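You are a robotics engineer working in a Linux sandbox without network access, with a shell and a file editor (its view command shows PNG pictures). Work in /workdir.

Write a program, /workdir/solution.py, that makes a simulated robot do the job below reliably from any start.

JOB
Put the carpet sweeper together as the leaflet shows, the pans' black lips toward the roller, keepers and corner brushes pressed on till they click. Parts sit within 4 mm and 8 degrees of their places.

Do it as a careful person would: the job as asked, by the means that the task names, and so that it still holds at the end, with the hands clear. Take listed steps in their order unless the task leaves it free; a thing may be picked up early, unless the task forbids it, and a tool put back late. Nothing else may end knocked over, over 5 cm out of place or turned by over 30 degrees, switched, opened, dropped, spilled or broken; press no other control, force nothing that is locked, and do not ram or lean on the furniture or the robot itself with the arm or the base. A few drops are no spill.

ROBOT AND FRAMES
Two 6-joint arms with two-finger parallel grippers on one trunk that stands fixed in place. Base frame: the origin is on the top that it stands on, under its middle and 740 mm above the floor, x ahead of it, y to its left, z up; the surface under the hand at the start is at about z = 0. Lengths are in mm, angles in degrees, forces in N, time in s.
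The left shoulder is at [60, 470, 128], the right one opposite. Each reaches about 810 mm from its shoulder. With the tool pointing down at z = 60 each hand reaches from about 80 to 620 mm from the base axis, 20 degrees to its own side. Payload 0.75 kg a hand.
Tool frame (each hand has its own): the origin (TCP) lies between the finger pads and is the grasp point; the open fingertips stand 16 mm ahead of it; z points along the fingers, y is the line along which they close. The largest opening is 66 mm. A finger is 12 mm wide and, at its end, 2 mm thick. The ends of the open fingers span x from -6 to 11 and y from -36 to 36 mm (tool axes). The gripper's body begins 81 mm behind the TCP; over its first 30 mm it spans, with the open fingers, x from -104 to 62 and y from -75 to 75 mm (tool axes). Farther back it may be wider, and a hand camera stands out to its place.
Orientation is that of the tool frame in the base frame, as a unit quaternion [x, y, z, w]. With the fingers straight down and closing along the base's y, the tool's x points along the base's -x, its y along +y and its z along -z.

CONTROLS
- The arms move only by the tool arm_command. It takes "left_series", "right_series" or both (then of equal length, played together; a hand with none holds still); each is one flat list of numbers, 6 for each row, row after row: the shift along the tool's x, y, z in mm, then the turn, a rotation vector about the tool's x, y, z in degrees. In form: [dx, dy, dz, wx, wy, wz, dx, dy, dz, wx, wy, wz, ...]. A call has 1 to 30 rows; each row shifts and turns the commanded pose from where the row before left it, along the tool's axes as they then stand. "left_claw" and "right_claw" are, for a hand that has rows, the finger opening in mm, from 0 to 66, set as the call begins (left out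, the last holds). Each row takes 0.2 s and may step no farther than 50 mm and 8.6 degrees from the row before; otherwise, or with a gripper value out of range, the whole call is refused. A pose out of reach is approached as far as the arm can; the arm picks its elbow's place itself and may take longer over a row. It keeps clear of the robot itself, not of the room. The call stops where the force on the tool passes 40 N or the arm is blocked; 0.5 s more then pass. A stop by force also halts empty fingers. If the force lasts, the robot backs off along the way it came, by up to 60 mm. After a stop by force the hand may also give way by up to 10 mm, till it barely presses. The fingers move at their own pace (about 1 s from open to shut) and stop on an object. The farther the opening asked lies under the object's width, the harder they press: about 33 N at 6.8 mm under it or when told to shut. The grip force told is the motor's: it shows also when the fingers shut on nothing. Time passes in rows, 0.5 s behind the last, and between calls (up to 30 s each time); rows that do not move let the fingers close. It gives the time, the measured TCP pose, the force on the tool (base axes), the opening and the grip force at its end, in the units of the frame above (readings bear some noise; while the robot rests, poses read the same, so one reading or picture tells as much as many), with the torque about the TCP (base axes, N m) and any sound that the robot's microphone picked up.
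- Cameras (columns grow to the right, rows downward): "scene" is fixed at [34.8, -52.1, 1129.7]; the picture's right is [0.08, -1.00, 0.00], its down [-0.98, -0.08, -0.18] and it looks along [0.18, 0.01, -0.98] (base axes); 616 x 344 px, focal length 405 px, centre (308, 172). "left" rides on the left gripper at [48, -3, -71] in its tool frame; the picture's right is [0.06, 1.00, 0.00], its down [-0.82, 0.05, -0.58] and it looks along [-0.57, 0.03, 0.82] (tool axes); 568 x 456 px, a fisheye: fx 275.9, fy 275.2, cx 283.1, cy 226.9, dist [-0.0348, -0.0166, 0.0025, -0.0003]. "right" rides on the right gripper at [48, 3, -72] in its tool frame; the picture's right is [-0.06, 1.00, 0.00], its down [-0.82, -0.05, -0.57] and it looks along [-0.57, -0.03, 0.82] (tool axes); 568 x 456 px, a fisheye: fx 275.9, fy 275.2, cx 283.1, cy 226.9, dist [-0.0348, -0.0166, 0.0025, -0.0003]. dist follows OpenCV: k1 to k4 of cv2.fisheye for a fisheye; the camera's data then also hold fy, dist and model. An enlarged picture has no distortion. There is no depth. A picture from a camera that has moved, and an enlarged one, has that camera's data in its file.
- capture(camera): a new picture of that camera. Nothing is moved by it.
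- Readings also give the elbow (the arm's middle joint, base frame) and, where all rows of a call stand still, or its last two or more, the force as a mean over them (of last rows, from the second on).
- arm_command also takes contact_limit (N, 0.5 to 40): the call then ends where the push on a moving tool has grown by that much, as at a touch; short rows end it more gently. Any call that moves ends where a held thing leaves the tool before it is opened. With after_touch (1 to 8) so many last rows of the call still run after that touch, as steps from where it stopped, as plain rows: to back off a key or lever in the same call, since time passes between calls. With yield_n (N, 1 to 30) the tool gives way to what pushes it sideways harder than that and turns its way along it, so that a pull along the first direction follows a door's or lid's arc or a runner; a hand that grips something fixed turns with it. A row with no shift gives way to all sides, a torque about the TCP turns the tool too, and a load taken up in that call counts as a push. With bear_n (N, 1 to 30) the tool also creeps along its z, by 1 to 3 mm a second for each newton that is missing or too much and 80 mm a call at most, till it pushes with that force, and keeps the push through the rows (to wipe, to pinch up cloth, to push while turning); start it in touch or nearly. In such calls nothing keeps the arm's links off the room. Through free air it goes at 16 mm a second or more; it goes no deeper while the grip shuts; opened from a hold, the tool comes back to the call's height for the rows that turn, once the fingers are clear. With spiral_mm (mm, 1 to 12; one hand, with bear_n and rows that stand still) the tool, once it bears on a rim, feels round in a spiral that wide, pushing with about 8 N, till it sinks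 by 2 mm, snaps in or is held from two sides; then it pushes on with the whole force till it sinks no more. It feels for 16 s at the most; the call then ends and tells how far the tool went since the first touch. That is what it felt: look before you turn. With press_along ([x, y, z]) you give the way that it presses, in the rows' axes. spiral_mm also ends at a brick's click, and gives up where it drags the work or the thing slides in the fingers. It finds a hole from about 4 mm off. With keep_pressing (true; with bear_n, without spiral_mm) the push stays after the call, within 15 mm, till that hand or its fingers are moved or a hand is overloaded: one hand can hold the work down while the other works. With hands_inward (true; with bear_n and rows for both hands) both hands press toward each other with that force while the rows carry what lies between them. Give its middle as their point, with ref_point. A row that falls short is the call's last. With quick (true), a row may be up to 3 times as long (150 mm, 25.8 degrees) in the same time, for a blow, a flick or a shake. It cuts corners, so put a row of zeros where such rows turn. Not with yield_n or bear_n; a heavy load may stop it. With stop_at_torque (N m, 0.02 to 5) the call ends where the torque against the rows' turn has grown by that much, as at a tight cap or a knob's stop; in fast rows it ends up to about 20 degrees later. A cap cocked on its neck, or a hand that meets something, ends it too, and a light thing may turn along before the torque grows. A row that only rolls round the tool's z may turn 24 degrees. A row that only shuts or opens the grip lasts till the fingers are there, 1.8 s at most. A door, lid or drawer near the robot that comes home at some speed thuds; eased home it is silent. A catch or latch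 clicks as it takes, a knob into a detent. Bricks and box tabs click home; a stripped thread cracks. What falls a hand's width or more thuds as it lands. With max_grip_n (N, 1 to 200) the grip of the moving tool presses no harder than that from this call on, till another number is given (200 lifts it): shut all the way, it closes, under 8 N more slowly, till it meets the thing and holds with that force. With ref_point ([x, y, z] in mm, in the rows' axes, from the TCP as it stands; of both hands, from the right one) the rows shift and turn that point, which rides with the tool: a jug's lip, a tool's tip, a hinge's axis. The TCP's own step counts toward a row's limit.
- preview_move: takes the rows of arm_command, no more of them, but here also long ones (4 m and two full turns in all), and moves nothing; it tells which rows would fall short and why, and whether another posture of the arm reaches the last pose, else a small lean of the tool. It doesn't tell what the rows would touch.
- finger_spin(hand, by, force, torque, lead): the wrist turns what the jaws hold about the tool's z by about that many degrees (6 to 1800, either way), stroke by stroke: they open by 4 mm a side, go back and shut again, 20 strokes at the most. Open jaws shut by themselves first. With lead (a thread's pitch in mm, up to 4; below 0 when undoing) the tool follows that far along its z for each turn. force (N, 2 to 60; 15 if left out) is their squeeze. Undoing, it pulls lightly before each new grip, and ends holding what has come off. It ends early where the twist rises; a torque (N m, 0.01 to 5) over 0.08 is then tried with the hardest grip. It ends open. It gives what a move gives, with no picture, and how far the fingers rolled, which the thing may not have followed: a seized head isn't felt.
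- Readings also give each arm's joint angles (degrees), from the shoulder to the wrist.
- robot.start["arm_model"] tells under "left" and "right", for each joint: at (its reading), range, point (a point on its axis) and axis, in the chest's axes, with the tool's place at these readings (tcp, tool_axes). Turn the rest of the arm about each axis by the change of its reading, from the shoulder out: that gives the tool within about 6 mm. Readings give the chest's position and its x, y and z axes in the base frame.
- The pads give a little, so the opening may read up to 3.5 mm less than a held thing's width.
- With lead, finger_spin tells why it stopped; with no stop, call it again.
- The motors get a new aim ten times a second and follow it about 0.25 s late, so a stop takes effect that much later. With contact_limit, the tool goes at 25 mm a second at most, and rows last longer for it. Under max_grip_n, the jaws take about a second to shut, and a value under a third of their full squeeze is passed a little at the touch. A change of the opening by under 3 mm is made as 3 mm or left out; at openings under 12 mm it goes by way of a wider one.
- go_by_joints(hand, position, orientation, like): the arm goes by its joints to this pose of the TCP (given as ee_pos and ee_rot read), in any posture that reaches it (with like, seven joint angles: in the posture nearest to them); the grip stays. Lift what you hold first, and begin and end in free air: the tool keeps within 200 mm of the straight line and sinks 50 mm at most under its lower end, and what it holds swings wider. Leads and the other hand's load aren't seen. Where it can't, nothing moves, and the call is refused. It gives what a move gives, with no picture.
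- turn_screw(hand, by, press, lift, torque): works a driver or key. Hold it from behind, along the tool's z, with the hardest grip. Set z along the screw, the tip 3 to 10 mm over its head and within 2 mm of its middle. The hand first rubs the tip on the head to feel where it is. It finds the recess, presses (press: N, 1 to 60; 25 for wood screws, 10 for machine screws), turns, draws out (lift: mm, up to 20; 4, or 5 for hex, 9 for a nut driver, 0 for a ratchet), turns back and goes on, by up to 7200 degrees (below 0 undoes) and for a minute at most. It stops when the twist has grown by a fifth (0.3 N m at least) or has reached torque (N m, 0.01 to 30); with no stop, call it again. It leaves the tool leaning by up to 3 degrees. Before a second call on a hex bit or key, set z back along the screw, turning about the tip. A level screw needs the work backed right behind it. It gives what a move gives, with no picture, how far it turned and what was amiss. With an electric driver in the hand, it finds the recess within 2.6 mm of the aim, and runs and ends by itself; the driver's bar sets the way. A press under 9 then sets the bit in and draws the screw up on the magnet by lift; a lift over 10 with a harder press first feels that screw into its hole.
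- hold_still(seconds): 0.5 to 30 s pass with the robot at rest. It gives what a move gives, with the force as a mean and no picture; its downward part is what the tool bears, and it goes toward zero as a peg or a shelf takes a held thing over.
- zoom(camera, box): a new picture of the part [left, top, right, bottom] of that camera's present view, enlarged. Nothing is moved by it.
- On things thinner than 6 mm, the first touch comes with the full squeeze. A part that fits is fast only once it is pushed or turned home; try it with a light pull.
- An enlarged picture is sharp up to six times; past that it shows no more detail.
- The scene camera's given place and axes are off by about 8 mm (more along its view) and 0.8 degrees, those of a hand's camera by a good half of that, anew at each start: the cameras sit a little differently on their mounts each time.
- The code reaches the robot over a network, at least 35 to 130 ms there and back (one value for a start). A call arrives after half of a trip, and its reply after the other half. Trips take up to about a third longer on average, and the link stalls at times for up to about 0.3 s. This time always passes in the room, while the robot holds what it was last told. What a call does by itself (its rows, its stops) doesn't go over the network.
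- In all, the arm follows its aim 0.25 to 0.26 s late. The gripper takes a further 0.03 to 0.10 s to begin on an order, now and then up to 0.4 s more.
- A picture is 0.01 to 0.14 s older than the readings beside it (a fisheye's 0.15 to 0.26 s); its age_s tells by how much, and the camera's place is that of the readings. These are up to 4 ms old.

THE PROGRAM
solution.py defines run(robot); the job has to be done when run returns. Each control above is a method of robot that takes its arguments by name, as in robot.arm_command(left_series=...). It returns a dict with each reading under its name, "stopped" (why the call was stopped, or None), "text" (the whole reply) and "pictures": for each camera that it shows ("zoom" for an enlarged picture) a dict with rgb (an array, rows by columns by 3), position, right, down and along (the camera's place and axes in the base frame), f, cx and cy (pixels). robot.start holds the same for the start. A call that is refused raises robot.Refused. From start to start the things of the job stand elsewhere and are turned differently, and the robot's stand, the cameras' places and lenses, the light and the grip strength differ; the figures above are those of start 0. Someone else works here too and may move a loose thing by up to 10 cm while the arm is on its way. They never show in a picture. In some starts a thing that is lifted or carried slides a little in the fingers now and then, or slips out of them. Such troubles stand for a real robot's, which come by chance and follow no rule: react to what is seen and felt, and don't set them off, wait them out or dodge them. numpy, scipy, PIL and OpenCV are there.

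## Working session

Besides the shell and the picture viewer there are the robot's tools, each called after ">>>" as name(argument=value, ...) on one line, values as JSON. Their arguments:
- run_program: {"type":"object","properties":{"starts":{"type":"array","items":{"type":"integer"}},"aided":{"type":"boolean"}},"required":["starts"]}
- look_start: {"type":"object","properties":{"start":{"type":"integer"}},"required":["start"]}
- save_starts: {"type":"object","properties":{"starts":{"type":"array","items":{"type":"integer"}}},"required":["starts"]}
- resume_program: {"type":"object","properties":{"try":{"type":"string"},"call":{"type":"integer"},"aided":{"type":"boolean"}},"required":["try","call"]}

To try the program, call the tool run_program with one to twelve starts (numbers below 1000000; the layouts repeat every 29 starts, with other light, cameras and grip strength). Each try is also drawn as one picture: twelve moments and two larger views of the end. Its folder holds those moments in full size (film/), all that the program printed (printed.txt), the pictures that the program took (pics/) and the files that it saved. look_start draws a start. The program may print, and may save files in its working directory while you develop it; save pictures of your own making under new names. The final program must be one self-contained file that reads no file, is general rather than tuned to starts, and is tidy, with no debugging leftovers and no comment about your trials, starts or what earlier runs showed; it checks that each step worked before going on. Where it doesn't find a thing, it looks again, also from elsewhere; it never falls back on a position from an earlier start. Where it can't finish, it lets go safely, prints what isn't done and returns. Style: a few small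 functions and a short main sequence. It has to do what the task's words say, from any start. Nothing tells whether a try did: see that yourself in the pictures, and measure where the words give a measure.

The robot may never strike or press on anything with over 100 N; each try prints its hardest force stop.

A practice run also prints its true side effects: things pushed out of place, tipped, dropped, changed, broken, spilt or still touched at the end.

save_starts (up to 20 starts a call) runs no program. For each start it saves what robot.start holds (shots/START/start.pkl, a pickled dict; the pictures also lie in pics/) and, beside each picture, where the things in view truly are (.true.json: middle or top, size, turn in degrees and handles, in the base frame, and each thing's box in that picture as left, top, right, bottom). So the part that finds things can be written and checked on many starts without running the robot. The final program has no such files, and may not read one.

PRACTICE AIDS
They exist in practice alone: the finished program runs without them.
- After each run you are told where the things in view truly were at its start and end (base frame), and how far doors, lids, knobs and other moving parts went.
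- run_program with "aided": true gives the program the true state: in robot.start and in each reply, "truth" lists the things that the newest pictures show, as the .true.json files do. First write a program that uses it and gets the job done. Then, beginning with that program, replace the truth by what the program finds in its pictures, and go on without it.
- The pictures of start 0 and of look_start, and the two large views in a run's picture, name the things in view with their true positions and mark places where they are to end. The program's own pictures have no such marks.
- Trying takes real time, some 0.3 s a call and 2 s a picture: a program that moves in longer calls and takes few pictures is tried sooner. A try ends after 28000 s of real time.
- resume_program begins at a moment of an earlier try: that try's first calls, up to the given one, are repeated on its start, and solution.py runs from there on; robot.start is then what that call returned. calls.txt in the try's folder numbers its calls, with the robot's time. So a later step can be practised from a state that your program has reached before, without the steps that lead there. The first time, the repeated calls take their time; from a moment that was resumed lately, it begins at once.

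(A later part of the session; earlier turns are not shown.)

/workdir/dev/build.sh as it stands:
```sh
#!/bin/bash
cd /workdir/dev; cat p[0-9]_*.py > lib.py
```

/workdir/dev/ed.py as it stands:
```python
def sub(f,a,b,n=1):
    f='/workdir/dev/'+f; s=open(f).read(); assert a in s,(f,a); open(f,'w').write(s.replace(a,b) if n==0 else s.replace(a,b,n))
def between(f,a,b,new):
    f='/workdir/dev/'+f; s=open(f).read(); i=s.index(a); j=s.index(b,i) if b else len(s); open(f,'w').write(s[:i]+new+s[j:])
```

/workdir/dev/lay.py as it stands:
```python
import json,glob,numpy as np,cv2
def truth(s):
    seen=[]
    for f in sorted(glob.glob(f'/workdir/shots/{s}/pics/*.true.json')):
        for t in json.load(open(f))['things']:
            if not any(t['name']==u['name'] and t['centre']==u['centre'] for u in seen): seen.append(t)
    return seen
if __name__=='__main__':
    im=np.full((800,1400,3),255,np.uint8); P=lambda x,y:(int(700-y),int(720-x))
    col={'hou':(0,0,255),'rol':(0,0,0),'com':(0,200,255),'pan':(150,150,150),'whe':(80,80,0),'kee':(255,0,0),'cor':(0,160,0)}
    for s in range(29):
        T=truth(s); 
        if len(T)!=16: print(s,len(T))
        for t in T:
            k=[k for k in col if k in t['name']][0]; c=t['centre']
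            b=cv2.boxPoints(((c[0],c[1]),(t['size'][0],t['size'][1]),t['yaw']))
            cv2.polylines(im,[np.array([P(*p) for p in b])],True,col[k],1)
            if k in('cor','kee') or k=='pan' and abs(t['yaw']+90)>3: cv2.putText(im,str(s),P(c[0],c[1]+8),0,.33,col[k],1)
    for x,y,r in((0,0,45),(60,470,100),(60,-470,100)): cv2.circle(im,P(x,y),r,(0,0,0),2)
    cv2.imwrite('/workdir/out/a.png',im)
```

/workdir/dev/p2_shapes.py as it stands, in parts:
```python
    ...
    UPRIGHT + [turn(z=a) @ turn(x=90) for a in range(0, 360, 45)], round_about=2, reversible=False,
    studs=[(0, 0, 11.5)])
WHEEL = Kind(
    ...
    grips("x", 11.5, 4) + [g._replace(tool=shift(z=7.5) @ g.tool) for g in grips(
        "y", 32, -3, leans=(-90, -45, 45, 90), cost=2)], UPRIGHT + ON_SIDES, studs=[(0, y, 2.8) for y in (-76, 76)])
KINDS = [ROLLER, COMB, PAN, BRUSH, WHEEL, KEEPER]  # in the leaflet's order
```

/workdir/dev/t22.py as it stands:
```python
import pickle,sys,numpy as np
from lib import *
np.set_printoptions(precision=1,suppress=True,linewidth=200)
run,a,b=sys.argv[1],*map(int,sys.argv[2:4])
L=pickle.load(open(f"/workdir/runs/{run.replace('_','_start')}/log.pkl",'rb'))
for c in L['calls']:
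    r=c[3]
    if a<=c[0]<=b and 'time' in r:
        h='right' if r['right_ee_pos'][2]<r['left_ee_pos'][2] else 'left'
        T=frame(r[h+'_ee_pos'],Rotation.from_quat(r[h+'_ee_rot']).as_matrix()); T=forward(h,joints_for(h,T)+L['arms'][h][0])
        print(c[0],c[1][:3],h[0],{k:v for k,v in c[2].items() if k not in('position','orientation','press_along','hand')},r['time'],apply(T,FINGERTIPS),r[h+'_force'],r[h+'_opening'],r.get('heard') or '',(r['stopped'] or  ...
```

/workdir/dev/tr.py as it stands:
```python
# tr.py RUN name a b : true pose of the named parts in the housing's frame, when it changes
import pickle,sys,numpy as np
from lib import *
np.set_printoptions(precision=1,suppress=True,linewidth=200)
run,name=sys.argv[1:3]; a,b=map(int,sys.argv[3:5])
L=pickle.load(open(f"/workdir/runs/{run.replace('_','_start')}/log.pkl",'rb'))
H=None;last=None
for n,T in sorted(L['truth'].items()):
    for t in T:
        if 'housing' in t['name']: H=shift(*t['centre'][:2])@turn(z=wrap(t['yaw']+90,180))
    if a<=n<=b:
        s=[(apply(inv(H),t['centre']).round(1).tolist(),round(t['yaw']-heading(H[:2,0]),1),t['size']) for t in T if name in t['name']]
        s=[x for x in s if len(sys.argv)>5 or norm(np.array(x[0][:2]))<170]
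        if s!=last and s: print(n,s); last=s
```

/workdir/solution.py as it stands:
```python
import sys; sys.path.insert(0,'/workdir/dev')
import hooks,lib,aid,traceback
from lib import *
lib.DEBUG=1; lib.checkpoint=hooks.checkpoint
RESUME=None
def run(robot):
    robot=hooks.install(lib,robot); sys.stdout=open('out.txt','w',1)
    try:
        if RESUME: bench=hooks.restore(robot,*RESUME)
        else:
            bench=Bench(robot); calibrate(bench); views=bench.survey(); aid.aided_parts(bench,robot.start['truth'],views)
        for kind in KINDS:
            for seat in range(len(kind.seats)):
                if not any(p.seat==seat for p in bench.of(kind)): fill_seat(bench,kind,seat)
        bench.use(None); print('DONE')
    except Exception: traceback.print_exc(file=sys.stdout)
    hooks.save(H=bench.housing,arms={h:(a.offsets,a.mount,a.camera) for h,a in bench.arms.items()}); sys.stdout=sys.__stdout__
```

View /workdir/out/a.png

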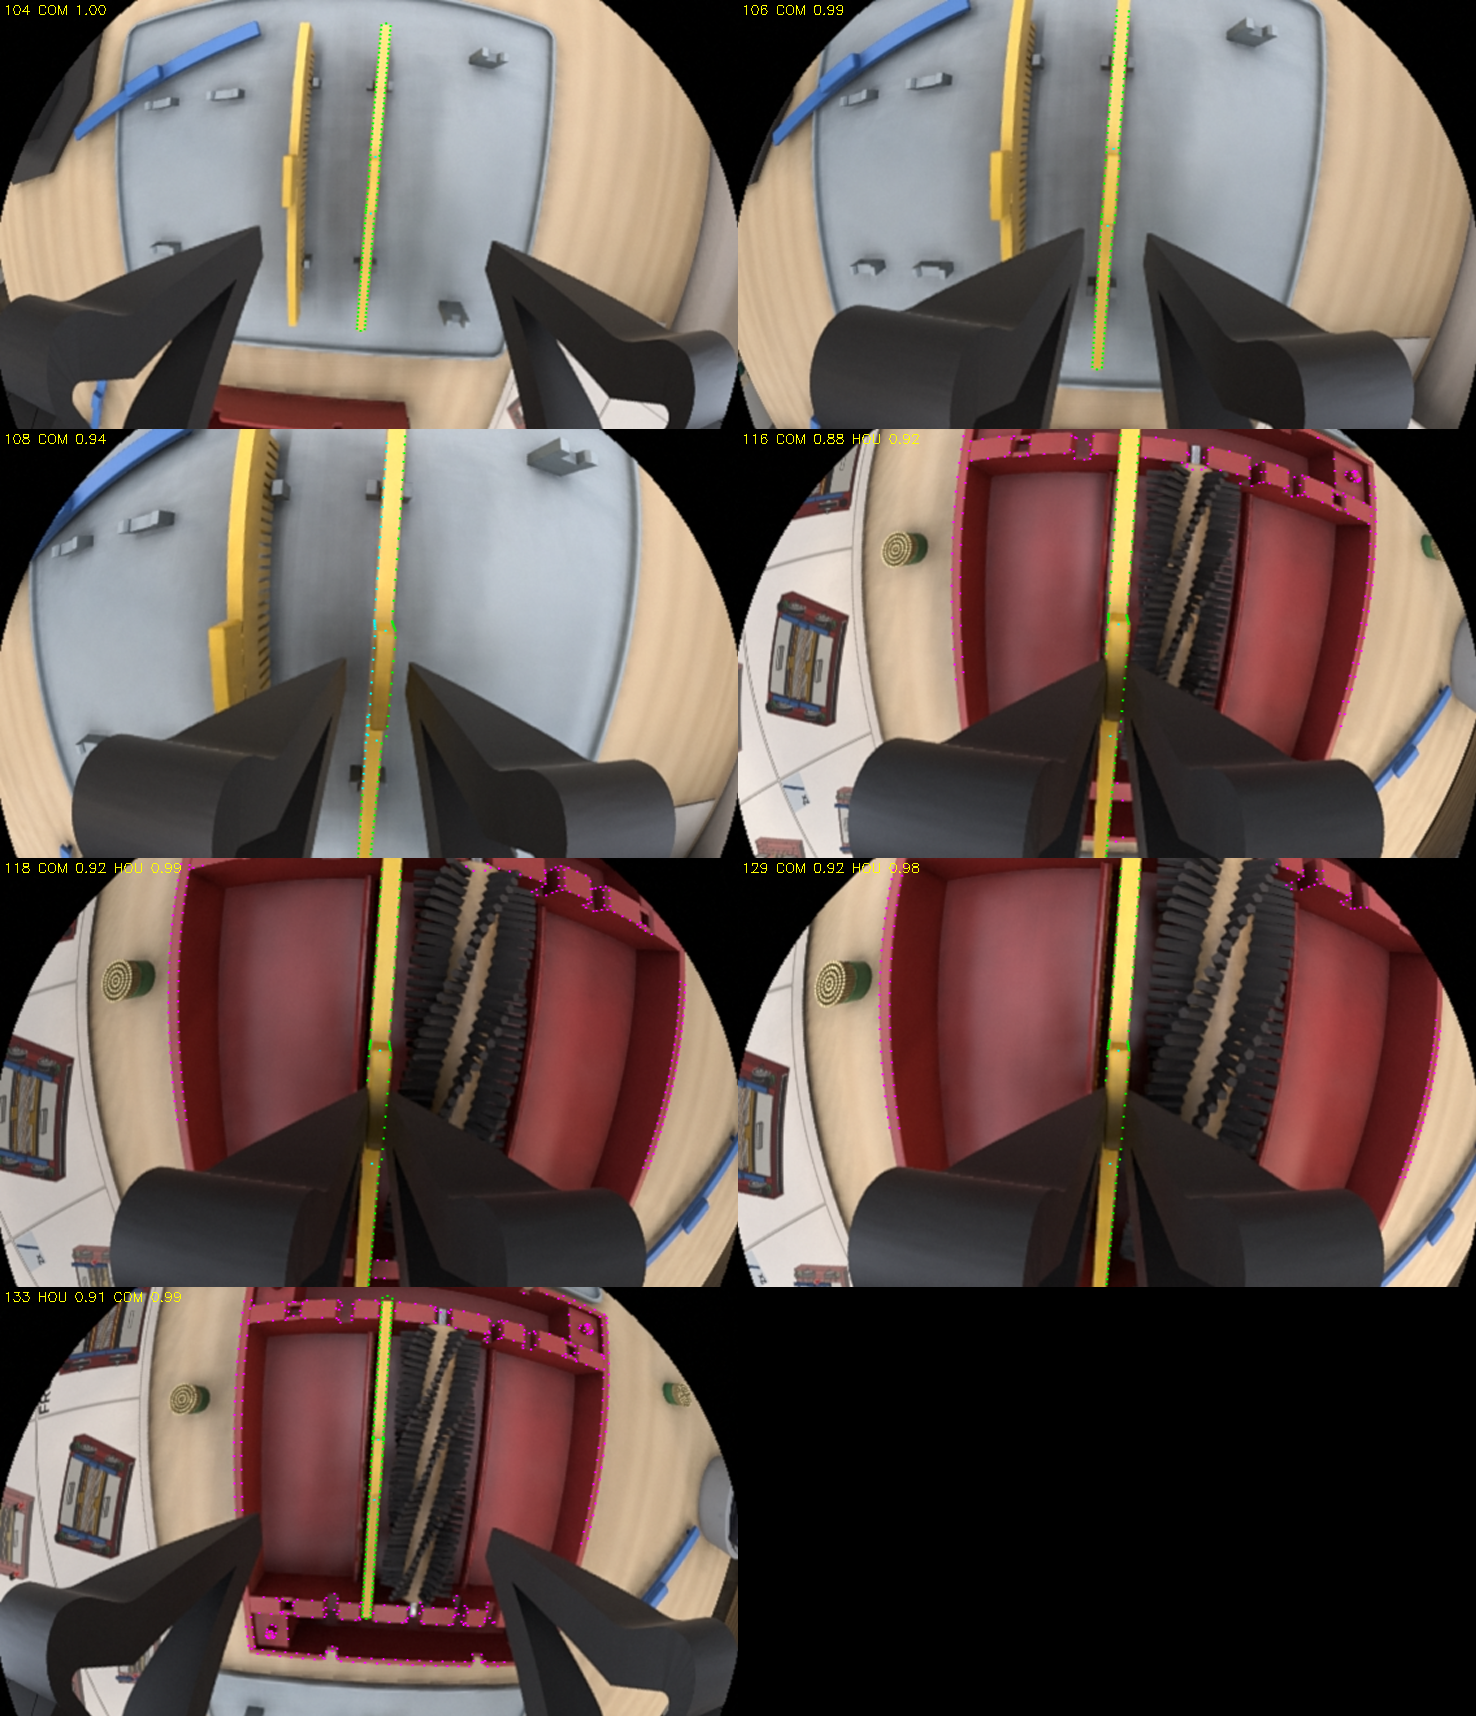

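```bash
cd /workdir/dev; python - <<'E'
from ed import *
sub('p2_shapes.py','studs=[(0, y, 2.8) for y in (-76, 76)])','studs=[(0, 0, 11.5)])')
E
./build.sh; ls ../runs/020_start1/ck_*; grep -n "^keeper\|^wheel" ../runs/020_start1/out.txt; sed -i "s/^RESUME=.*/RESUME=('020_start1',585)/" ../solution.py; python tr.py 020_1 keeper 500 700 | tail -40
```

```text
../runs/020_start1/ck_106.pkl
../runs/020_start1/ck_130.pkl
../runs/020_start1/ck_154.pkl
../runs/020_start1/ck_185.pkl
../runs/020_start1/ck_213.pkl
../runs/020_start1/ck_240.pkl
../runs/020_start1/ck_284.pkl
../runs/020_start1/ck_333.pkl
../runs/020_start1/ck_366.pkl
../runs/020_start1/ck_390.pkl
../runs/020_start1/ck_410.pkl
../runs/020_start1/ck_434.pkl
../runs/020_start1/ck_459.pkl
../runs/020_start1/ck_475.pkl
../runs/020_start1/ck_502.pkl
../runs/020_start1/ck_585.pkl
../runs/020_start1/ck_605.pkl
../runs/020_start1/ck_73.pkl
192:wheel 0 366
211:wheel 1 390
220:wheel 1 410
238:wheel 2 434
257:wheel 3 459
266:wheel 3 475
285:keeper 0 502
331:keeper 1 585
340:keeper 1 605
514 [([-0.4, 92.0, 109.0], np.float64(90.0), [12.0, 176.0, 23.0])]
516 [([-1.4, 91.0, 61.0], np.float64(90.0), [12.0, 176.0, 23.0])]
517 [([-0.4, 90.0, 61.0], np.float64(90.0), [12.0, 176.0, 23.0])]
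518 [([1.5, 88.0, 61.0], np.float64(89.0), [12.0, 176.0, 23.0])]
519 [([0.5, 88.0, 62.0], np.float64(90.0), [12.0, 176.0, 23.0])]
520 [([0.6, 89.0, 61.0], np.float64(89.0), [12.0, 176.0, 23.0])]
521 [([0.6, 89.0, 61.0], np.float64(90.0), [12.0, 176.0, 23.0])]
522 [([1.6, 89.0, 62.0], np.float64(90.0), [12.0, 176.0, 23.0])]
523 [([-0.4, 89.0, 61.0], np.float64(90.0), [12.0, 176.0, 23.0])]
524 [([0.5, 88.0, 61.0], np.float64(90.0), [12.0, 176.0, 23.0])]
525 [([-0.4, 90.0, 61.0], np.float64(90.0), [12.0, 176.0, 23.0])]
526 [([0.6, 89.0, 53.0], np.float64(90.0), [12.0, 176.0, 23.0])]
528 [([-0.4, 89.0, 61.0], np.float64(89.0), [12.0, 176.0, 23.0])]
530 [([-0.4, 90.0, 61.0], np.float64(90.0), [12.0, 176.0, 23.0])]
531 [([0.6, 90.0, 49.0], np.float64(90.0), [12.0, 176.0, 23.0])]
540 [([0.6, 90.0, 49.0], np.float64(89.0), [12.0, 176.0, 23.0])]
543 [([0.6, 90.0, 49.0], np.float64(90.0), [12.0, 176.0, 23.0])]
545 [([0.6, 90.0, 49.0], np.float64(89.0), [12.0, 176.0, 23.0])]
546 [([0.6, 90.0, 49.0], np.float64(90.0), [12.0, 176.0, 23.0])]
550 [([0.6, 90.0, 49.0], np.float64(89.0), [12.0, 176.0, 23.0])]
565 [([0.6, 90.0, 49.0], np.float64(90.0), [12.0, 176.0, 23.0])]
571 [([0.6, 90.0, 49.0], np.float64(89.0), [12.0, 176.0, 23.0])]
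578 [([0.6, 90.0, 49.0], np.float64(90.0), [12.0, 176.0, 23.0])]
585 [([0.6, 90.0, 49.0], np.float64(89.0), [12.0, 176.0, 23.0])]
597 [([-124.5, 86.2, 144.0], np.float64(66.0), [12.0, 176.0, 23.0]), ([0.6, 90.0, 49.0], np.float64(89.0), [12.0, 176.0, 23.0])]
598 [([0.6, 90.0, 49.0], np.float64(89.0), [12.0, 176.0, 23.0])]
618 [([2.4, -92.1, 104.0], np.float64(89.0), [12.0, 176.0, 23.0]), ([0.6, 90.0, 49.0], np.float64(89.0), [12.0, 176.0, 23.0])]
620 [([1.4, -91.0, 57.0], np.float64(89.0), [12.0, 176.0, 23.0]), ([0.6, 90.0, 49.0], np.float64(89.0), [12.0, 176.0, 23.0])]
622 [([0.4, -90.0, 58.0], np.float64(89.0), [12.0, 176.0, 23.0]), ([0.6, 90.0, 49.0], np.float64(89.0), [12.0, 176.0, 23.0])]
623 [([-0.6, -90.0, 58.0], np.float64(89.0), [12.0, 176.0, 23.0]), ([0.6, 90.0, 49.0], np.float64(89.0), [12.0, 176.0, 23.0])]
624 [([-1.6, -91.0, 60.0], np.float64(90.0), [12.0, 176.0, 23.0]), ([0.6, 90.0, 49.0], np.float64(89.0), [12.0, 176.0, 23.0])]
625 [([-0.6, -90.0, 49.0], np.float64(89.0), [12.0, 176.0, 23.0]), ([0.6, 90.0, 49.0], np.float64(89.0), [12.0, 176.0, 23.0])]
634 [([-0.6, -90.0, 49.0], np.float64(90.0), [12.0, 176.0, 23.0]), ([0.6, 90.0, 49.0], np.float64(89.0), [12.0, 176.0, 23.0])]
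637 [([-0.6, -90.0, 49.0], np.float64(89.0), [12.0, 176.0, 23.0]), ([0.6, 90.0, 49.0], np.float64(89.0), [12.0, 176.0, 23.0])]
643 [([-0.6, -90.0, 49.0], np.float64(90.0), [12.0, 176.0, 23.0]), ([0.6, 90.0, 49.0], np.float64(89.0), [12.0, 176.0, 23.0])]
663 [([-1.6, -90.0, 49.0], np.float64(89.0), [12.0, 176.0, 23.0]), ([0.6, 90.0, 49.0], np.float64(89.0), [12.0, 176.0, 23.0])]
666 [([-0.6, -90.0, 49.0], np.float64(89.0), [12.0, 176.0, 23.0]), ([0.6, 90.0, 49.0], np.float64(89.0), [12.0, 176.0, 23.0])]
669 [([-0.6, -90.0, 49.0], np.float64(90.0), [12.0, 176.0, 23.0]), ([0.6, 90.0, 49.0], np.float64(89.0), [12.0, 176.0, 23.0])]
```

```bash
cd /workdir; sed -i "s/^RESUME=.*/RESUME=('020_start1',605)/" solution.py; head -c 600 runs/020_start1/calls.txt; tail -3 runs/020_start1/calls.txt | cut -c1-300; cat runs/020_start1/printed.txt | tail -5
```

```text
1 0.9 s go_by_joints
2 1.7 s go_by_joints
3 5.5 s arm_command
4 7.2 s arm_command
5 7.3 s capture
6 11.0 s arm_command
7 11.1 s capture
8 14.2 s arm_command
9 14.3 s capture
10 18.0 s arm_command
11 18.1 s capture
12 21.2 s arm_command
13 21.3 s capture
14 24.3 s arm_command
15 24.4 s capture
16 28.2 s arm_command
17 28.4 s capture
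18 31.6 s arm_command
19 31.7 s capture
20 36.3 s arm_command
21 39.8 s arm_command
22 39.9 s capture
23 43.0 s arm_command
24 43.1 s capture
25 46.7 s arm_command
26 46.8 s capture
27 49.8 s arm_command
28 49.9 s capture
29 52.9 s arm_command
30 53.0 s capture
31 5668 1123.0 s arm_command
669 1124.4 s arm_command
670 1128.2 s arm_command
```

>>> resume_program(try="020_start1", call=605, aided=true)

```text
start 1: the program ran to its end; ended at 1070 s after 34 calls; force stops 0; side effects: none; picture: runs/021_start1/film.png
truly, at the start (base frame, mm): carpet sweeper housing middle [341.0, 15.0, 24.0], turned -89.0 degrees; brush roller middle [460.0, 321.0, 29.0], turned -93.0 degrees; sweeper comb middle [395.0, 324.0, 31.0], turned -93.0 degrees; dust pan middle [475.0, -310.0, 30.0], turned -90.0 degrees; sweeper wheel middle [309.0, -214.0, 31.0], turned -90.0 degrees; sweeper wheel middle [309.0, -278.0, 31.0], turned -90.0 degrees; sweeper comb middle [350.0, 326.0, 31.0], turned -93.0 degrees; dust pan middle [388.0, -310.0, 30.0], turned -90.0 degrees; sweeper wheel middle [309.0, -342.0, 31.0], turned -90.0 degrees; sweeper wheel middle [309.0, -406.0, 31.0], turned -90.0 degrees; axle keeper middle [549.0, 315.0, 14.0], turned -152.0 degrees; corner brush middle [192.0, -102.0, 12.0], turned 31.0 degrees; corner brush middle [172.0, -286.0, 12.0], turned 175.0 degrees; axle keeper middle [109.0, -34.0, 12.0], turned 8.0 degrees; corner brush middle [118.0, -192.0, 12.0], turned -124.0 degrees; corner brush middle [225.0, -214.0, 16.0], turned -71.0 degrees
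truly, at the end (base frame, mm): carpet sweeper housing middle [341.0, 15.0, 24.0], turned -89.0 degrees; brush roller middle [341.0, 17.0, 38.0], turned 90.0 degrees; sweeper comb middle [311.0, 14.0, 35.0], turned 91.0 degrees; dust pan middle [412.0, 14.0, 31.0], turned -89.0 degrees; sweeper wheel middle [394.0, -96.0, 36.0], turned -89.0 degrees; sweeper wheel middle [290.0, -98.0, 36.0], turned 91.0 degrees; sweeper comb middle [371.0, 16.0, 35.0], turned 91.0 degrees; dust pan middle [268.0, 13.0, 31.0], turned 91.0 degrees; sweeper wheel middle [287.0, 125.0, 36.0], turned -89.0 degrees; sweeper wheel middle [392.0, 128.0, 36.0], turned 92.0 degrees; axle keeper middle [342.0, -75.0, 48.0], turned 91.0 degrees; corner brush middle [432.0, 127.0, 50.0], turned -41.0 degrees; corner brush middle [247.0, 125.0, 50.0], turned -77.0 degrees; axle keeper middle [340.0, 105.0, 49.0], turned 90.0 degrees; corner brush middle [435.0, -95.0, 50.0], turned -17.0 degrees; corner brush middle [250.0, -97.0, 50.0], turned 35.0 degrees
```

```bash
cd /workdir; cat runs/021_start1/out.txt; cd dev; python t22.py 021_1 620 640
```

```text
keeper 1 605
 plan right 7 cost 0.7 3.0 0.0 to [342. -76.  46.   0.  -0.  91.]
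  part 0.98 0.83 [-2.  -2.2 -2.5 -0.3  0.   0.2]
  part 0.98 0.91 [ 0.6  0.2  1.3 -0.1  0.   0.1]
  part 0.97 0.92 [-0.1  0.1  0.6 -0.   0.   0. ]
  grip 11.1 33.7 [-0.5  0.1  0.8  0.3  0.4  0.1]
  held 0.97 [-0.1  1.  -0.2 -0.7  0.1 -0.2] 11.1
  housing 0.94 [-0.1 -0.2 -0.3 -0.2 -0.2  0. ]
  held 0.97 [0.  0.2 0.5 0.2 0.  0. ] 11.1
  housing 0.8 [-0.1  0.3 -0.3 -0.2 -0.1  0.2]
  hover [-0.4  0.  11.9  0.4 -0.2 -0. ]
  down [ 0.3 -0.5  2.5  0.1 -0.5 -0.2] [5.1, 4.0, 5.2]
  held 0.97 [-0.1 -0.1 -1.  -0.8  0.1  0.1] 11.1
  housing 0.77 [ 0.1  0.   0.2 -0.1  0.   0. ]
  seat [ 0.1 -0.7  0.9 -0.6 -0.4  0. ]
  housing 0.94 [-0.2  0.   0.1  0.1  0.2 -0. ]
  part 0.97 0.85 [ 0.2  0.3  0.7  0.8  1.3 -0.2]
  left [ 0.2 -0.5  1.6  0.   0.9 -0.2]
  tips [0.9 2.  1.2 0. ] [-2.0, -3.5, 3.4] [ 0.  0. -1.]
  HEARD snap
  push 18 [ 0.1  0.7 -1.2  0. ] [1.3, 0.4, 16.3]
  push 18 [-0.   0.3 -1.1  0.2] [0.5, 1.5, 3.7]
DONE
620 arm r {} 1042.3 [343.9 -75.2  62. ] [1.9, 2.4, 0.5] 11.1  
622 arm r {} 1044.0 [344.3 -74.8  61.5] [3.7, 2.0, 0.7] 11.1  
623 arm r {} 1045.4 [343.9 -74.7  61.5] [3.1, 3.1, 0.3] 11.1  
624 arm r {} 1046.8 [342.8 -76.   62.3] [-1.0, -2.5, -0.7] 11.1  
625 arm r {} 1048.3 [342.9 -75.8  62.4] [0.1, 0.3, 0.1] 11.1  
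626 arm r {'contact_limit': 10} 1050.3 [343.4 -75.2  53. ] [5.1, 4.0, 5.2] 11.1  
628 arm r {'right_claw': 17.5} 1051.6 [344.8 -76.3  50.2] [3.0, 2.6, 0.3] 17.1  
629 arm r {} 1053.0 [356.3 -77.   77.1] [-4.8, -5.4, -1.4] 17.1  
630 arm r {'right_claw': 66.0} 1054.2 [361.7 -84.4 130.7] [-0.7, 0.5, -2.7] 65.7  
632 arm r {'right_claw': 0.0} 1057.3 [343.1 -74.9  66.6] [0.4, 1.2, -0.5] 0.0  
633 arm r {} 1058.7 [342.3 -73.8  65.9] [1.9, 2.3, 0.4] 0.0  
634 arm r {} 1060.2 [342.2 -74.3  65.5] [0.9, 1.6, -0.4] 0.0  
635 arm r {'contact_limit': 10} 1061.7 [343.1 -72.9  60.5] [-2.0, -3.5, 3.4] 0.0  
636 arm r {} 1063.3 [343.2 -72.2  59.3] [1.3, 0.4, 16.3] 0.0 snap 
637 arm r {} 1064.4 [343.1 -72.6  59.4] [0.5, 1.5, 3.7] 0.0  
638 arm r {} 1065.8 [342.  -75.9 102.4] [0.1, -0.8, -2.0] 0.0  
639 arm l {} 1069.7 [295.9 471.1 226.7] [0.2, -0.6, -0.5] 65.9  
```

```bash
cd /workdir; grep -n -i "block\|Setback\|looking" runs/020_start24/out.txt | head; cd dev; python - <<'E'
import pickle,numpy as np
from lib import *
np.set_printoptions(precision=0,suppress=True,linewidth=200)
L=pickle.load(open('/workdir/runs/020_start24/log.pkl','rb'))
C=L['calls']
for i,c in enumerate(C):
    r=c[3]
    if r.get('stopped') and 'contact_limit' not in c[2]:
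        for d in C[i-4:i+2]:
            r=d[3]
            if 'time' in r: print(d[0],d[1],r['right_ee_pos'],r['right_elbow'],r['right_joint angles'] if 'right_joint angles' in r else [k for k in r if 'joint' in k],r['stopped'],r['right_force'])
E
python -c "
import lay
for t in lay.truth(24): print(t['name'],t['centre'])"
```

```text
28:roller: the roller does not lie in its place; looking again
50:roller: the roller does not lie in its place; looking again
56:roller: the roller is not where it was; looking again
64:roller: the roller slipped out of the fingers; looking again
73:roller: the fingers missed the roller; looking again
81:roller: the fingers missed the roller; looking again
89:roller: the fingers missed the roller; looking again
97:roller: the fingers missed the roller; looking again
105:roller: the fingers missed the roller; looking again
144:comb: the comb does not lie in its place; looking again
694 arm_command [41.6, -515.0, 212.3] [-38.2, -394.1, 408.1] [-37.9, -35.1, 0.0, 139.8, -16.8, 126.2, -34.0] None [-1.7, 2.3, 9.3]
696 arm_command [41.6, -515.0, 212.3] [-38.2, -394.1, 408.1] [-38.0, -35.1, 0.0, 139.8, -16.8, 126.2, -34.0] None [-0.1, 3.2, 9.8]
698 arm_command [-127.8, -575.1, 261.6] [63.1, -458.9, 434.0] [-105.4, -13.4, 0.0, 125.8, -57.6, 114.9, -56.4] stopped in row 8 (right hand): the arm was blocked (forearm on something outside); the commanded pose is now the measured one [-0.6, -0.2, 0.1]
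699 go_by_joints [-127.4, -574.9, 261.1] [63.1, -458.9, 434.0] [-105.5, -13.3, 0.0, 125.8, -57.5, 114.9, -56.4] None [-0.2, 0.2, 1.2]
carpet sweeper housing [320.0, -113.0, 24.0]
brush roller [467.0, 200.0, 29.0]
sweeper comb [403.0, 200.0, 31.0]
dust pan [450.0, -397.0, 30.0]
sweeper wheel [282.0, -304.0, 31.0]
sweeper wheel [283.0, -368.0, 31.0]
sweeper comb [358.0, 200.0, 31.0]
dust pan [540.0, -463.0, 26.0]
sweeper wheel [284.0, -432.0, 31.0]
sweeper wheel [285.0, -496.0, 31.0]
axle keeper [303.0, 200.0, 18.0]
corner brush [481.0, -122.0, 12.0]
corner brush [304.0, -636.0, 12.0]
axle keeper [193.0, 189.0, 14.0]
corner brush [450.0, -514.0, 16.0]
corner brush [158.0, -582.0, 12.0]
```

View /workdir/runs/020_start24/film.png

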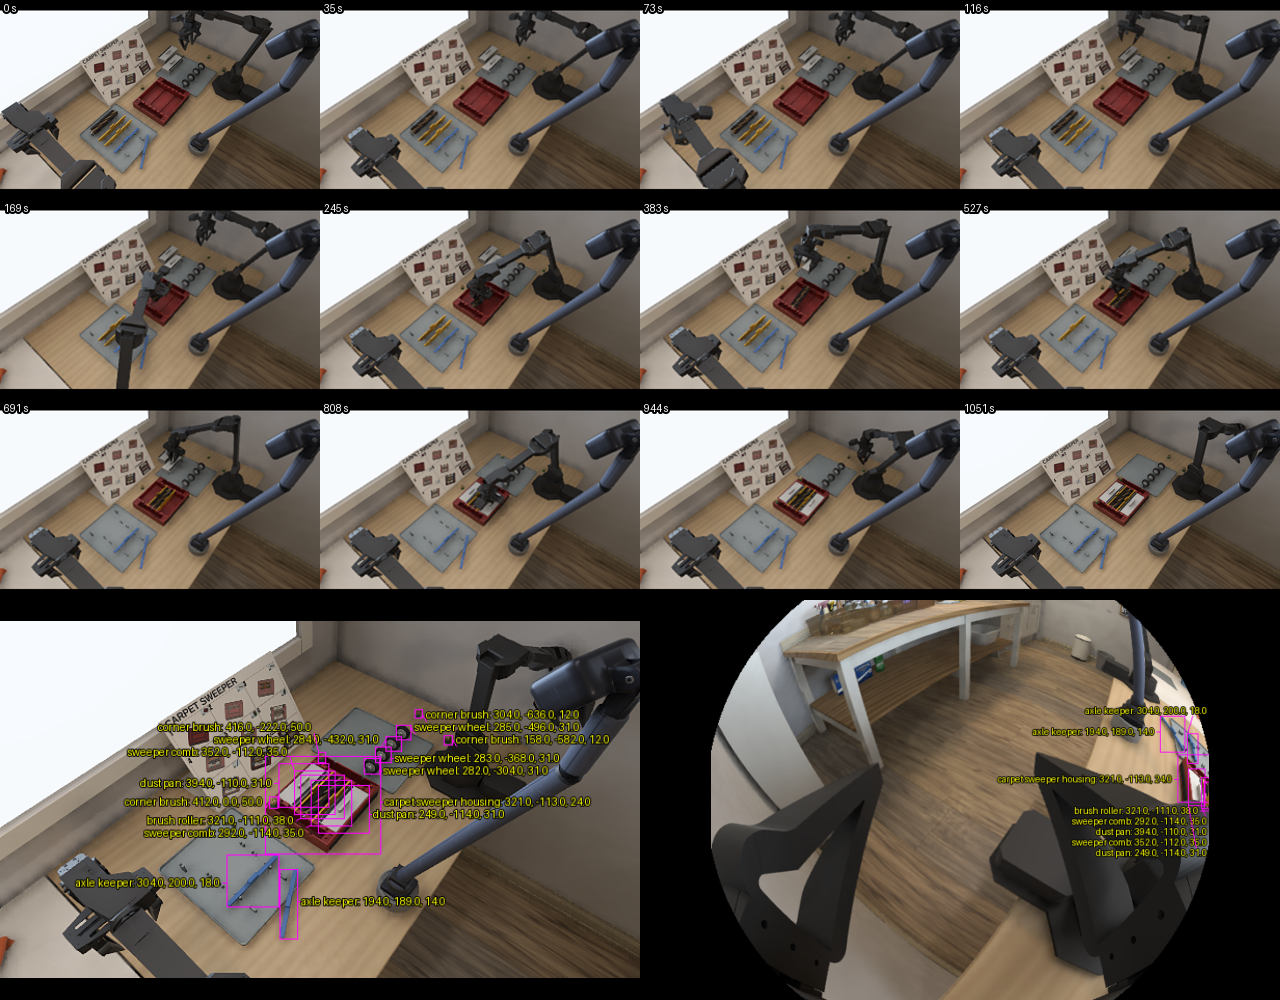

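```bash
cd /workdir; tail -32 runs/020_start24/out.txt; cd dev; python - <<'E'
import pickle,numpy as np
from lib import *
np.set_printoptions(precision=0,suppress=True,linewidth=200)
L=pickle.load(open('/workdir/runs/020_start24/log.pkl','rb'))
C=L['calls']
for d in C[-16:]:
    r=d[3]
    if 'time' in r: print(d[0],d[1],r['right_ee_pos'],r['right_joint angles'],r['right_force'],r['stopped'])
E
```

```text
Traceback (most recent call last):
  File "solution.py", line 14, in run
    if not any(p.seat==seat for p in bench.of(kind)): fill_seat(bench,kind,seat)
                                                      ~~~~~~~~~^^^^^^^^^^^^^^^^^
  File "/workdir/dev/lib.py", line 1321, in fill_seat
    look_for(bench, kind, leg.part.pose[:2, 3])
    ~~~~~~~~^^^^^^^^^^^^^^^^^^^^^^^^^^^^^^^^^^^
  File "/workdir/dev/lib.py", line 1145, in look_for
    if spot(bench, kind, bench.survey(wobble)):
                         ~~~~~~~~~~~~^^^^^^^^
  File "/workdir/dev/lib.py", line 1083, in survey
    views = [self.look_at(*place + RNG.uniform(-wobble, wobble, 2), sides=[side]) for side, place in places]
             ~~~~~~~~~~~~^^^^^^^^^^^^^^^^^^^^^^^^^^^^^^^^^^^^^^^^^^^^^^^^^^^^^^^^
  File "/workdir/dev/lib.py", line 1077, in look_at
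    self.travel(arm, tool, opening=OPEN)
    ~~~~~~~~~~~^^^^^^^^^^^^^^^^^^^^^^^^^
  File "/workdir/dev/lib.py", line 1069, in travel
    arm.move(*way, goal, **options)
    ~~~~~~~~^^^^^^^^^^^^^^^^^^^^^^^
  File "/workdir/dev/lib.py", line 706, in move
    self.follow([q for a, b in zip(poses, poses[1:]) for q in self.route(a, b, pace)], **options)
    ~~~~~~~~~~~^^^^^^^^^^^^^^^^^^^^^^^^^^^^^^^^^^^^^^^^^^^^^^^^^^^^^^^^^^^^^^^^^^^^^^^^^^^^^^^^^^
  File "/workdir/dev/lib.py", line 687, in follow
    self.send(poses + poses[-1:] * (1 + rest) + [self.aim(path[-1], 0 * ways[-1])] * rest, **options)
    ~~~~~~~~~^^^^^^^^^^^^^^^^^^^^^^^^^^^^^^^^^^^^^^^^^^^^^^^^^^^^^^^^^^^^^^^^^^^^^^^^^^^^^^^^^^^^^^^^
  File "/workdir/dev/hooks.py", line 43, in lsd
    sd(a,*x,**k); LOG.setdefault('cmd',[]).append((tap.n,a.side,a.command,a.read_pose(),a.reading[a.side+'_force'],a.reading[a.side+'_torque']))
    ~~^^^^^^^^^^
  File "/workdir/dev/lib.py", line 680, in send
    raise Setback(reason)
lib.Setback: stopped in row 8 (right hand): the arm was blocked (forearm on something outside); the commanded pose is now the measured one
685 arm_command [43.6, -515.3, 211.8] [-36.4, -34.9, 0.0, 139.8, -16.6, 126.1, -35.2] [5.4, 0.5, 9.6] None
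686 arm_command [43.6, -515.3, 211.8] [-36.4, -34.9, 0.0, 139.8, -16.6, 126.1, -35.2] [5.9, 0.2, 8.5] None
688 arm_command [43.6, -515.3, 211.8] [-36.4, -34.9, 0.0, 139.8, -16.6, 126.1, -35.2] [6.0, 0.8, 9.4] None
689 arm_command [43.6, -515.3, 211.8] [-36.4, -34.9, 0.0, 139.8, -16.6, 126.1, -34.9] [6.6, -0.5, 10.5] None
691 arm_command [43.5, -515.3, 211.8] [-36.4, -34.9, 0.0, 139.8, -16.6, 126.1, -34.9] [7.7, -2.8, 9.9] None
692 arm_command [41.7, -514.8, 212.4] [-37.4, -35.3, 0.0, 139.8, -16.8, 126.3, -33.6] [-3.0, -2.7, 9.9] None
694 arm_command [41.6, -515.0, 212.3] [-37.9, -35.1, 0.0, 139.8, -16.8, 126.2, -34.0] [-1.7, 2.3, 9.3] None
696 arm_command [41.6, -515.0, 212.3] [-38.0, -35.1, 0.0, 139.8, -16.8, 126.2, -34.0] [-0.1, 3.2, 9.8] None
698 arm_command [-127.8, -575.1, 261.6] [-105.4, -13.4, 0.0, 125.8, -57.6, 114.9, -56.4] [-0.6, -0.2, 0.1] stopped in row 8 (right hand): the arm was blocked (forearm on something outside); the commanded pose is now the measured one
699 go_by_joints [-127.4, -574.9, 261.1] [-105.5, -13.3, 0.0, 125.8, -57.5, 114.9, -56.4] [-0.2, 0.2, 1.2] None
```

```bash
cd /workdir; grep -n "" runs/020_start24/out.txt | tail -62 | head -32; cd dev; python - <<'E'
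import pickle,numpy as np
from lib import *
np.set_printoptions(precision=0,suppress=True,linewidth=200)
L=pickle.load(open('/workdir/runs/020_start24/log.pkl','rb'))
C=L['calls']
for d in C[-60:-14]:
    r=d[3]
    if 'time' in r: print(d[0],d[1][:3],d[2],r['right_ee_pos'],r['right_joint angles'],r['right_force'],r['stopped'])
E
```

```text
393:  part 0.88 0.32 [-5.2 -0.  -2.2 -0.   0.  -0. ]
394:  part 0.92 0.41 [ 0.5 -0.6 -1.  -0.   0.  -0. ]
395:  part 0.87 0.43 [ 0.2  0.1  0.4  0.1 -0.   0. ]
396:  grip 0.0 26.0 [  0.7  -1.2 -17.7   0.3   0.1   0.3]
397:corner brush: the fingers missed the corner brush; looking again
398: spot corner brush []
399: spot corner brush [(np.float32(0.28), [163.0, -579.0, 12.0])]
400:corner brush 2 627
401: plan right 6 cost 4.6 0.3 0.0 to [ 241. -225.   50.   -0.   -0.    2.]
402:  part 0.95 0.3 [-0.1 -0.1 -1.8  0.   0.3 -0. ]
403:  part 0.91 0.36 [ 0.4 -0.1 -1.9  0.  -0.2 -0. ]
404:  part 0.85 0.47 [ 0.1  0.6  1.2 -0.   0.1 -0. ]
405:  grip 0.0 25.9 [ 117.4   70.9 -170.1  -19.7   33.2    6.2]
406:corner brush: the fingers missed the corner brush; looking again
407: spot corner brush []
408: spot corner brush []
409: spot corner brush []
410: spot corner brush []
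411: spot corner brush []
412:Traceback (most recent call last):
413:  File "/workdir/dev/lib.py", line 1316, in fill_seat
414:    bring(bench, leg, seat)
415:    ~~~~~^^^^^^^^^^^^^^^^^^
416:  File "/workdir/dev/lib.py", line 1292, in bring
417:    held = pick(bench, arm, leg)
418:  File "/workdir/dev/lib.py", line 1178, in pick
419:    raise Setback(f"the fingers missed the {name}")
420:lib.Setback: the fingers missed the corner brush
421:
422:During handling of the above exception, another exception occurred:
423:
424:Traceback (most recent call last):
640 arm {} [70.8, -518.4, 217.6] [-30.1, -32.7, 0.0, 135.3, -12.9, 125.3, -30.6] [-1.6, 0.9, -1.6] None
641 arm {} [70.9, -518.4, 217.7] [-30.1, -32.7, 0.0, 135.2, -12.9, 125.3, -30.5] [-1.4, -0.5, -1.1] None
642 arm {'right_claw': 0.0} [71.4, -518.8, 217.6] [-30.0, -32.4, 0.0, 135.2, -12.9, 125.4, -30.1] [-1.2, -0.1, -1.9] None
643 arm {'right_claw': 34.0} [71.7, -518.7, 217.9] [-29.7, -32.4, 0.0, 135.1, -12.9, 125.4, -30.1] [-1.0, 0.1, -1.1] None
644 arm {} [71.7, -519.2, 218.0] [-29.7, -32.2, 0.0, 135.1, -13.1, 125.5, -30.1] [-0.8, 1.4, -1.3] None
645 arm {'right_claw': 66.0} [71.6, -519.2, 218.3] [-29.9, -32.2, 0.0, 135.1, -13.1, 125.5, -30.6] [-0.2, 0.4, -1.2] None
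646 arm {'right_claw': 66.0} [63.9, -516.4, 206.1] [-30.3, -33.7, 0.0, 138.1, -13.2, 123.4, -30.6] [2.6, -0.8, 3.3] None
648 arm {'right_claw': 66.0} [63.8, -516.4, 206.0] [-30.3, -33.7, 0.0, 138.2, -13.2, 123.4, -30.6] [3.6, 0.5, 2.4] None
650 arm {'right_claw': 66.0} [63.7, -516.3, 205.9] [-30.4, -33.7, 0.0, 138.2, -13.2, 123.4, -30.6] [3.4, -0.5, 3.3] None
652 arm {'right_claw': 66.0} [54.4, -512.5, 210.2] [-32.9, -35.3, 0.0, 138.7, -13.8, 125.2, -31.1] [8.6, -4.1, 6.5] None
654 arm {'right_claw': 66.0} [53.1, -512.2, 210.1] [-32.9, -35.3, 0.0, 138.9, -13.9, 125.4, -31.2] [6.8, -4.0, 5.5] None
656 arm {} [53.0, -512.1, 210.1] [-32.9, -35.3, 0.0, 139.0, -13.9, 125.4, -31.2] [8.2, -3.6, 5.2] None
657 arm {'left_claw': 66.0} [52.7, -512.0, 210.1] [-32.9, -35.4, 0.0, 139.0, -14.0, 125.4, -31.2] [8.0, -3.4, 6.4] None
659 arm {} [52.4, -512.0, 210.2] [-33.1, -35.4, 0.0, 139.0, -14.0, 125.5, -31.5] [8.3, -3.2, 6.8] None
660 arm {'left_claw': 66.0} [52.1, -511.9, 210.1] [-33.2, -35.4, 0.0, 139.1, -14.0, 125.5, -31.5] [9.3, -4.2, 8.1] None
661 arm {'left_claw': 66.0} [52.0, -511.9, 210.1] [-33.2, -35.4, 0.0, 139.1, -14.0, 125.5, -31.5] [9.7, -3.6, 8.0] None
663 arm {} [51.7, -511.8, 210.5] [-33.4, -35.4, 0.0, 139.1, -14.1, 125.6, -31.9] [9.0, -2.1, 8.3] None
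664 arm {'left_claw': 66.0} [51.4, -511.8, 210.5] [-33.6, -35.5, 0.0, 139.2, -14.1, 125.6, -32.1] [8.9, 0.5, 7.5] None
666 arm {} [50.4, -512.1, 210.6] [-33.9, -35.5, 0.0, 139.2, -14.4, 125.7, -32.6] [8.4, 0.1, 8.2] None
667 arm {'left_claw': 66.0} [50.1, -512.1, 210.5] [-34.0, -35.5, 0.0, 139.3, -14.4, 125.7, -32.6] [8.5, 0.1, 8.8] None
669 arm {} [49.2, -512.3, 210.7] [-34.2, -35.4, 0.0, 139.3, -14.7, 125.8, -32.9] [8.2, 0.9, 9.4] None
670 arm {'left_claw': 66.0} [48.9, -512.3, 210.6] [-34.3, -35.4, 0.0, 139.4, -14.8, 125.8, -32.9] [9.3, -0.6, 9.8] None
672 arm {} [47.7, -512.5, 211.1] [-34.7, -35.4, 0.0, 139.4, -15.1, 125.9, -33.4] [5.8, 1.5, 7.8] None
673 arm {'left_claw': 66.0} [47.2, -512.8, 210.9] [-34.7, -35.4, 0.0, 139.5, -15.3, 125.9, -33.4] [7.9, 0.6, 10.5] None
675 arm {} [47.0, -513.0, 211.3] [-35.0, -35.4, 0.0, 139.5, -15.3, 125.9, -33.6] [9.6, 2.3, 11.2] None
676 arm {'left_claw': 66.0} [46.7, -513.1, 211.2] [-35.0, -35.4, 0.0, 139.6, -15.4, 125.9, -33.6] [9.8, 0.9, 11.3] None
678 arm {} [45.8, -513.9, 211.6] [-35.4, -35.1, 0.0, 139.6, -15.8, 126.1, -34.0] [7.0, 1.6, 9.2] None
679 arm {'left_claw': 66.0} [45.2, -514.1, 211.6] [-35.6, -35.1, 0.0, 139.7, -16.1, 126.1, -34.3] [9.3, -0.3, 10.1] None
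681 arm {} [45.1, -514.1, 211.6] [-35.7, -35.1, 0.0, 139.7, -16.1, 126.1, -34.3] [8.2, 0.3, 10.9] None
682 arm {'right_claw': 66.0} [44.4, -514.3, 211.6] [-36.1, -35.1, 0.0, 139.8, -16.2, 126.1, -34.8] [7.0, 3.1, 10.3] None
683 arm {'right_claw': 66.0} [43.7, -515.2, 211.9] [-36.4, -34.9, 0.0, 139.8, -16.6, 126.1, -35.2] [4.2, 2.3, 8.5] None
685 arm {'right_claw': 66.0} [43.6, -515.3, 211.8] [-36.4, -34.9, 0.0, 139.8, -16.6, 126.1, -35.2] [5.4, 0.5, 9.6] None
```

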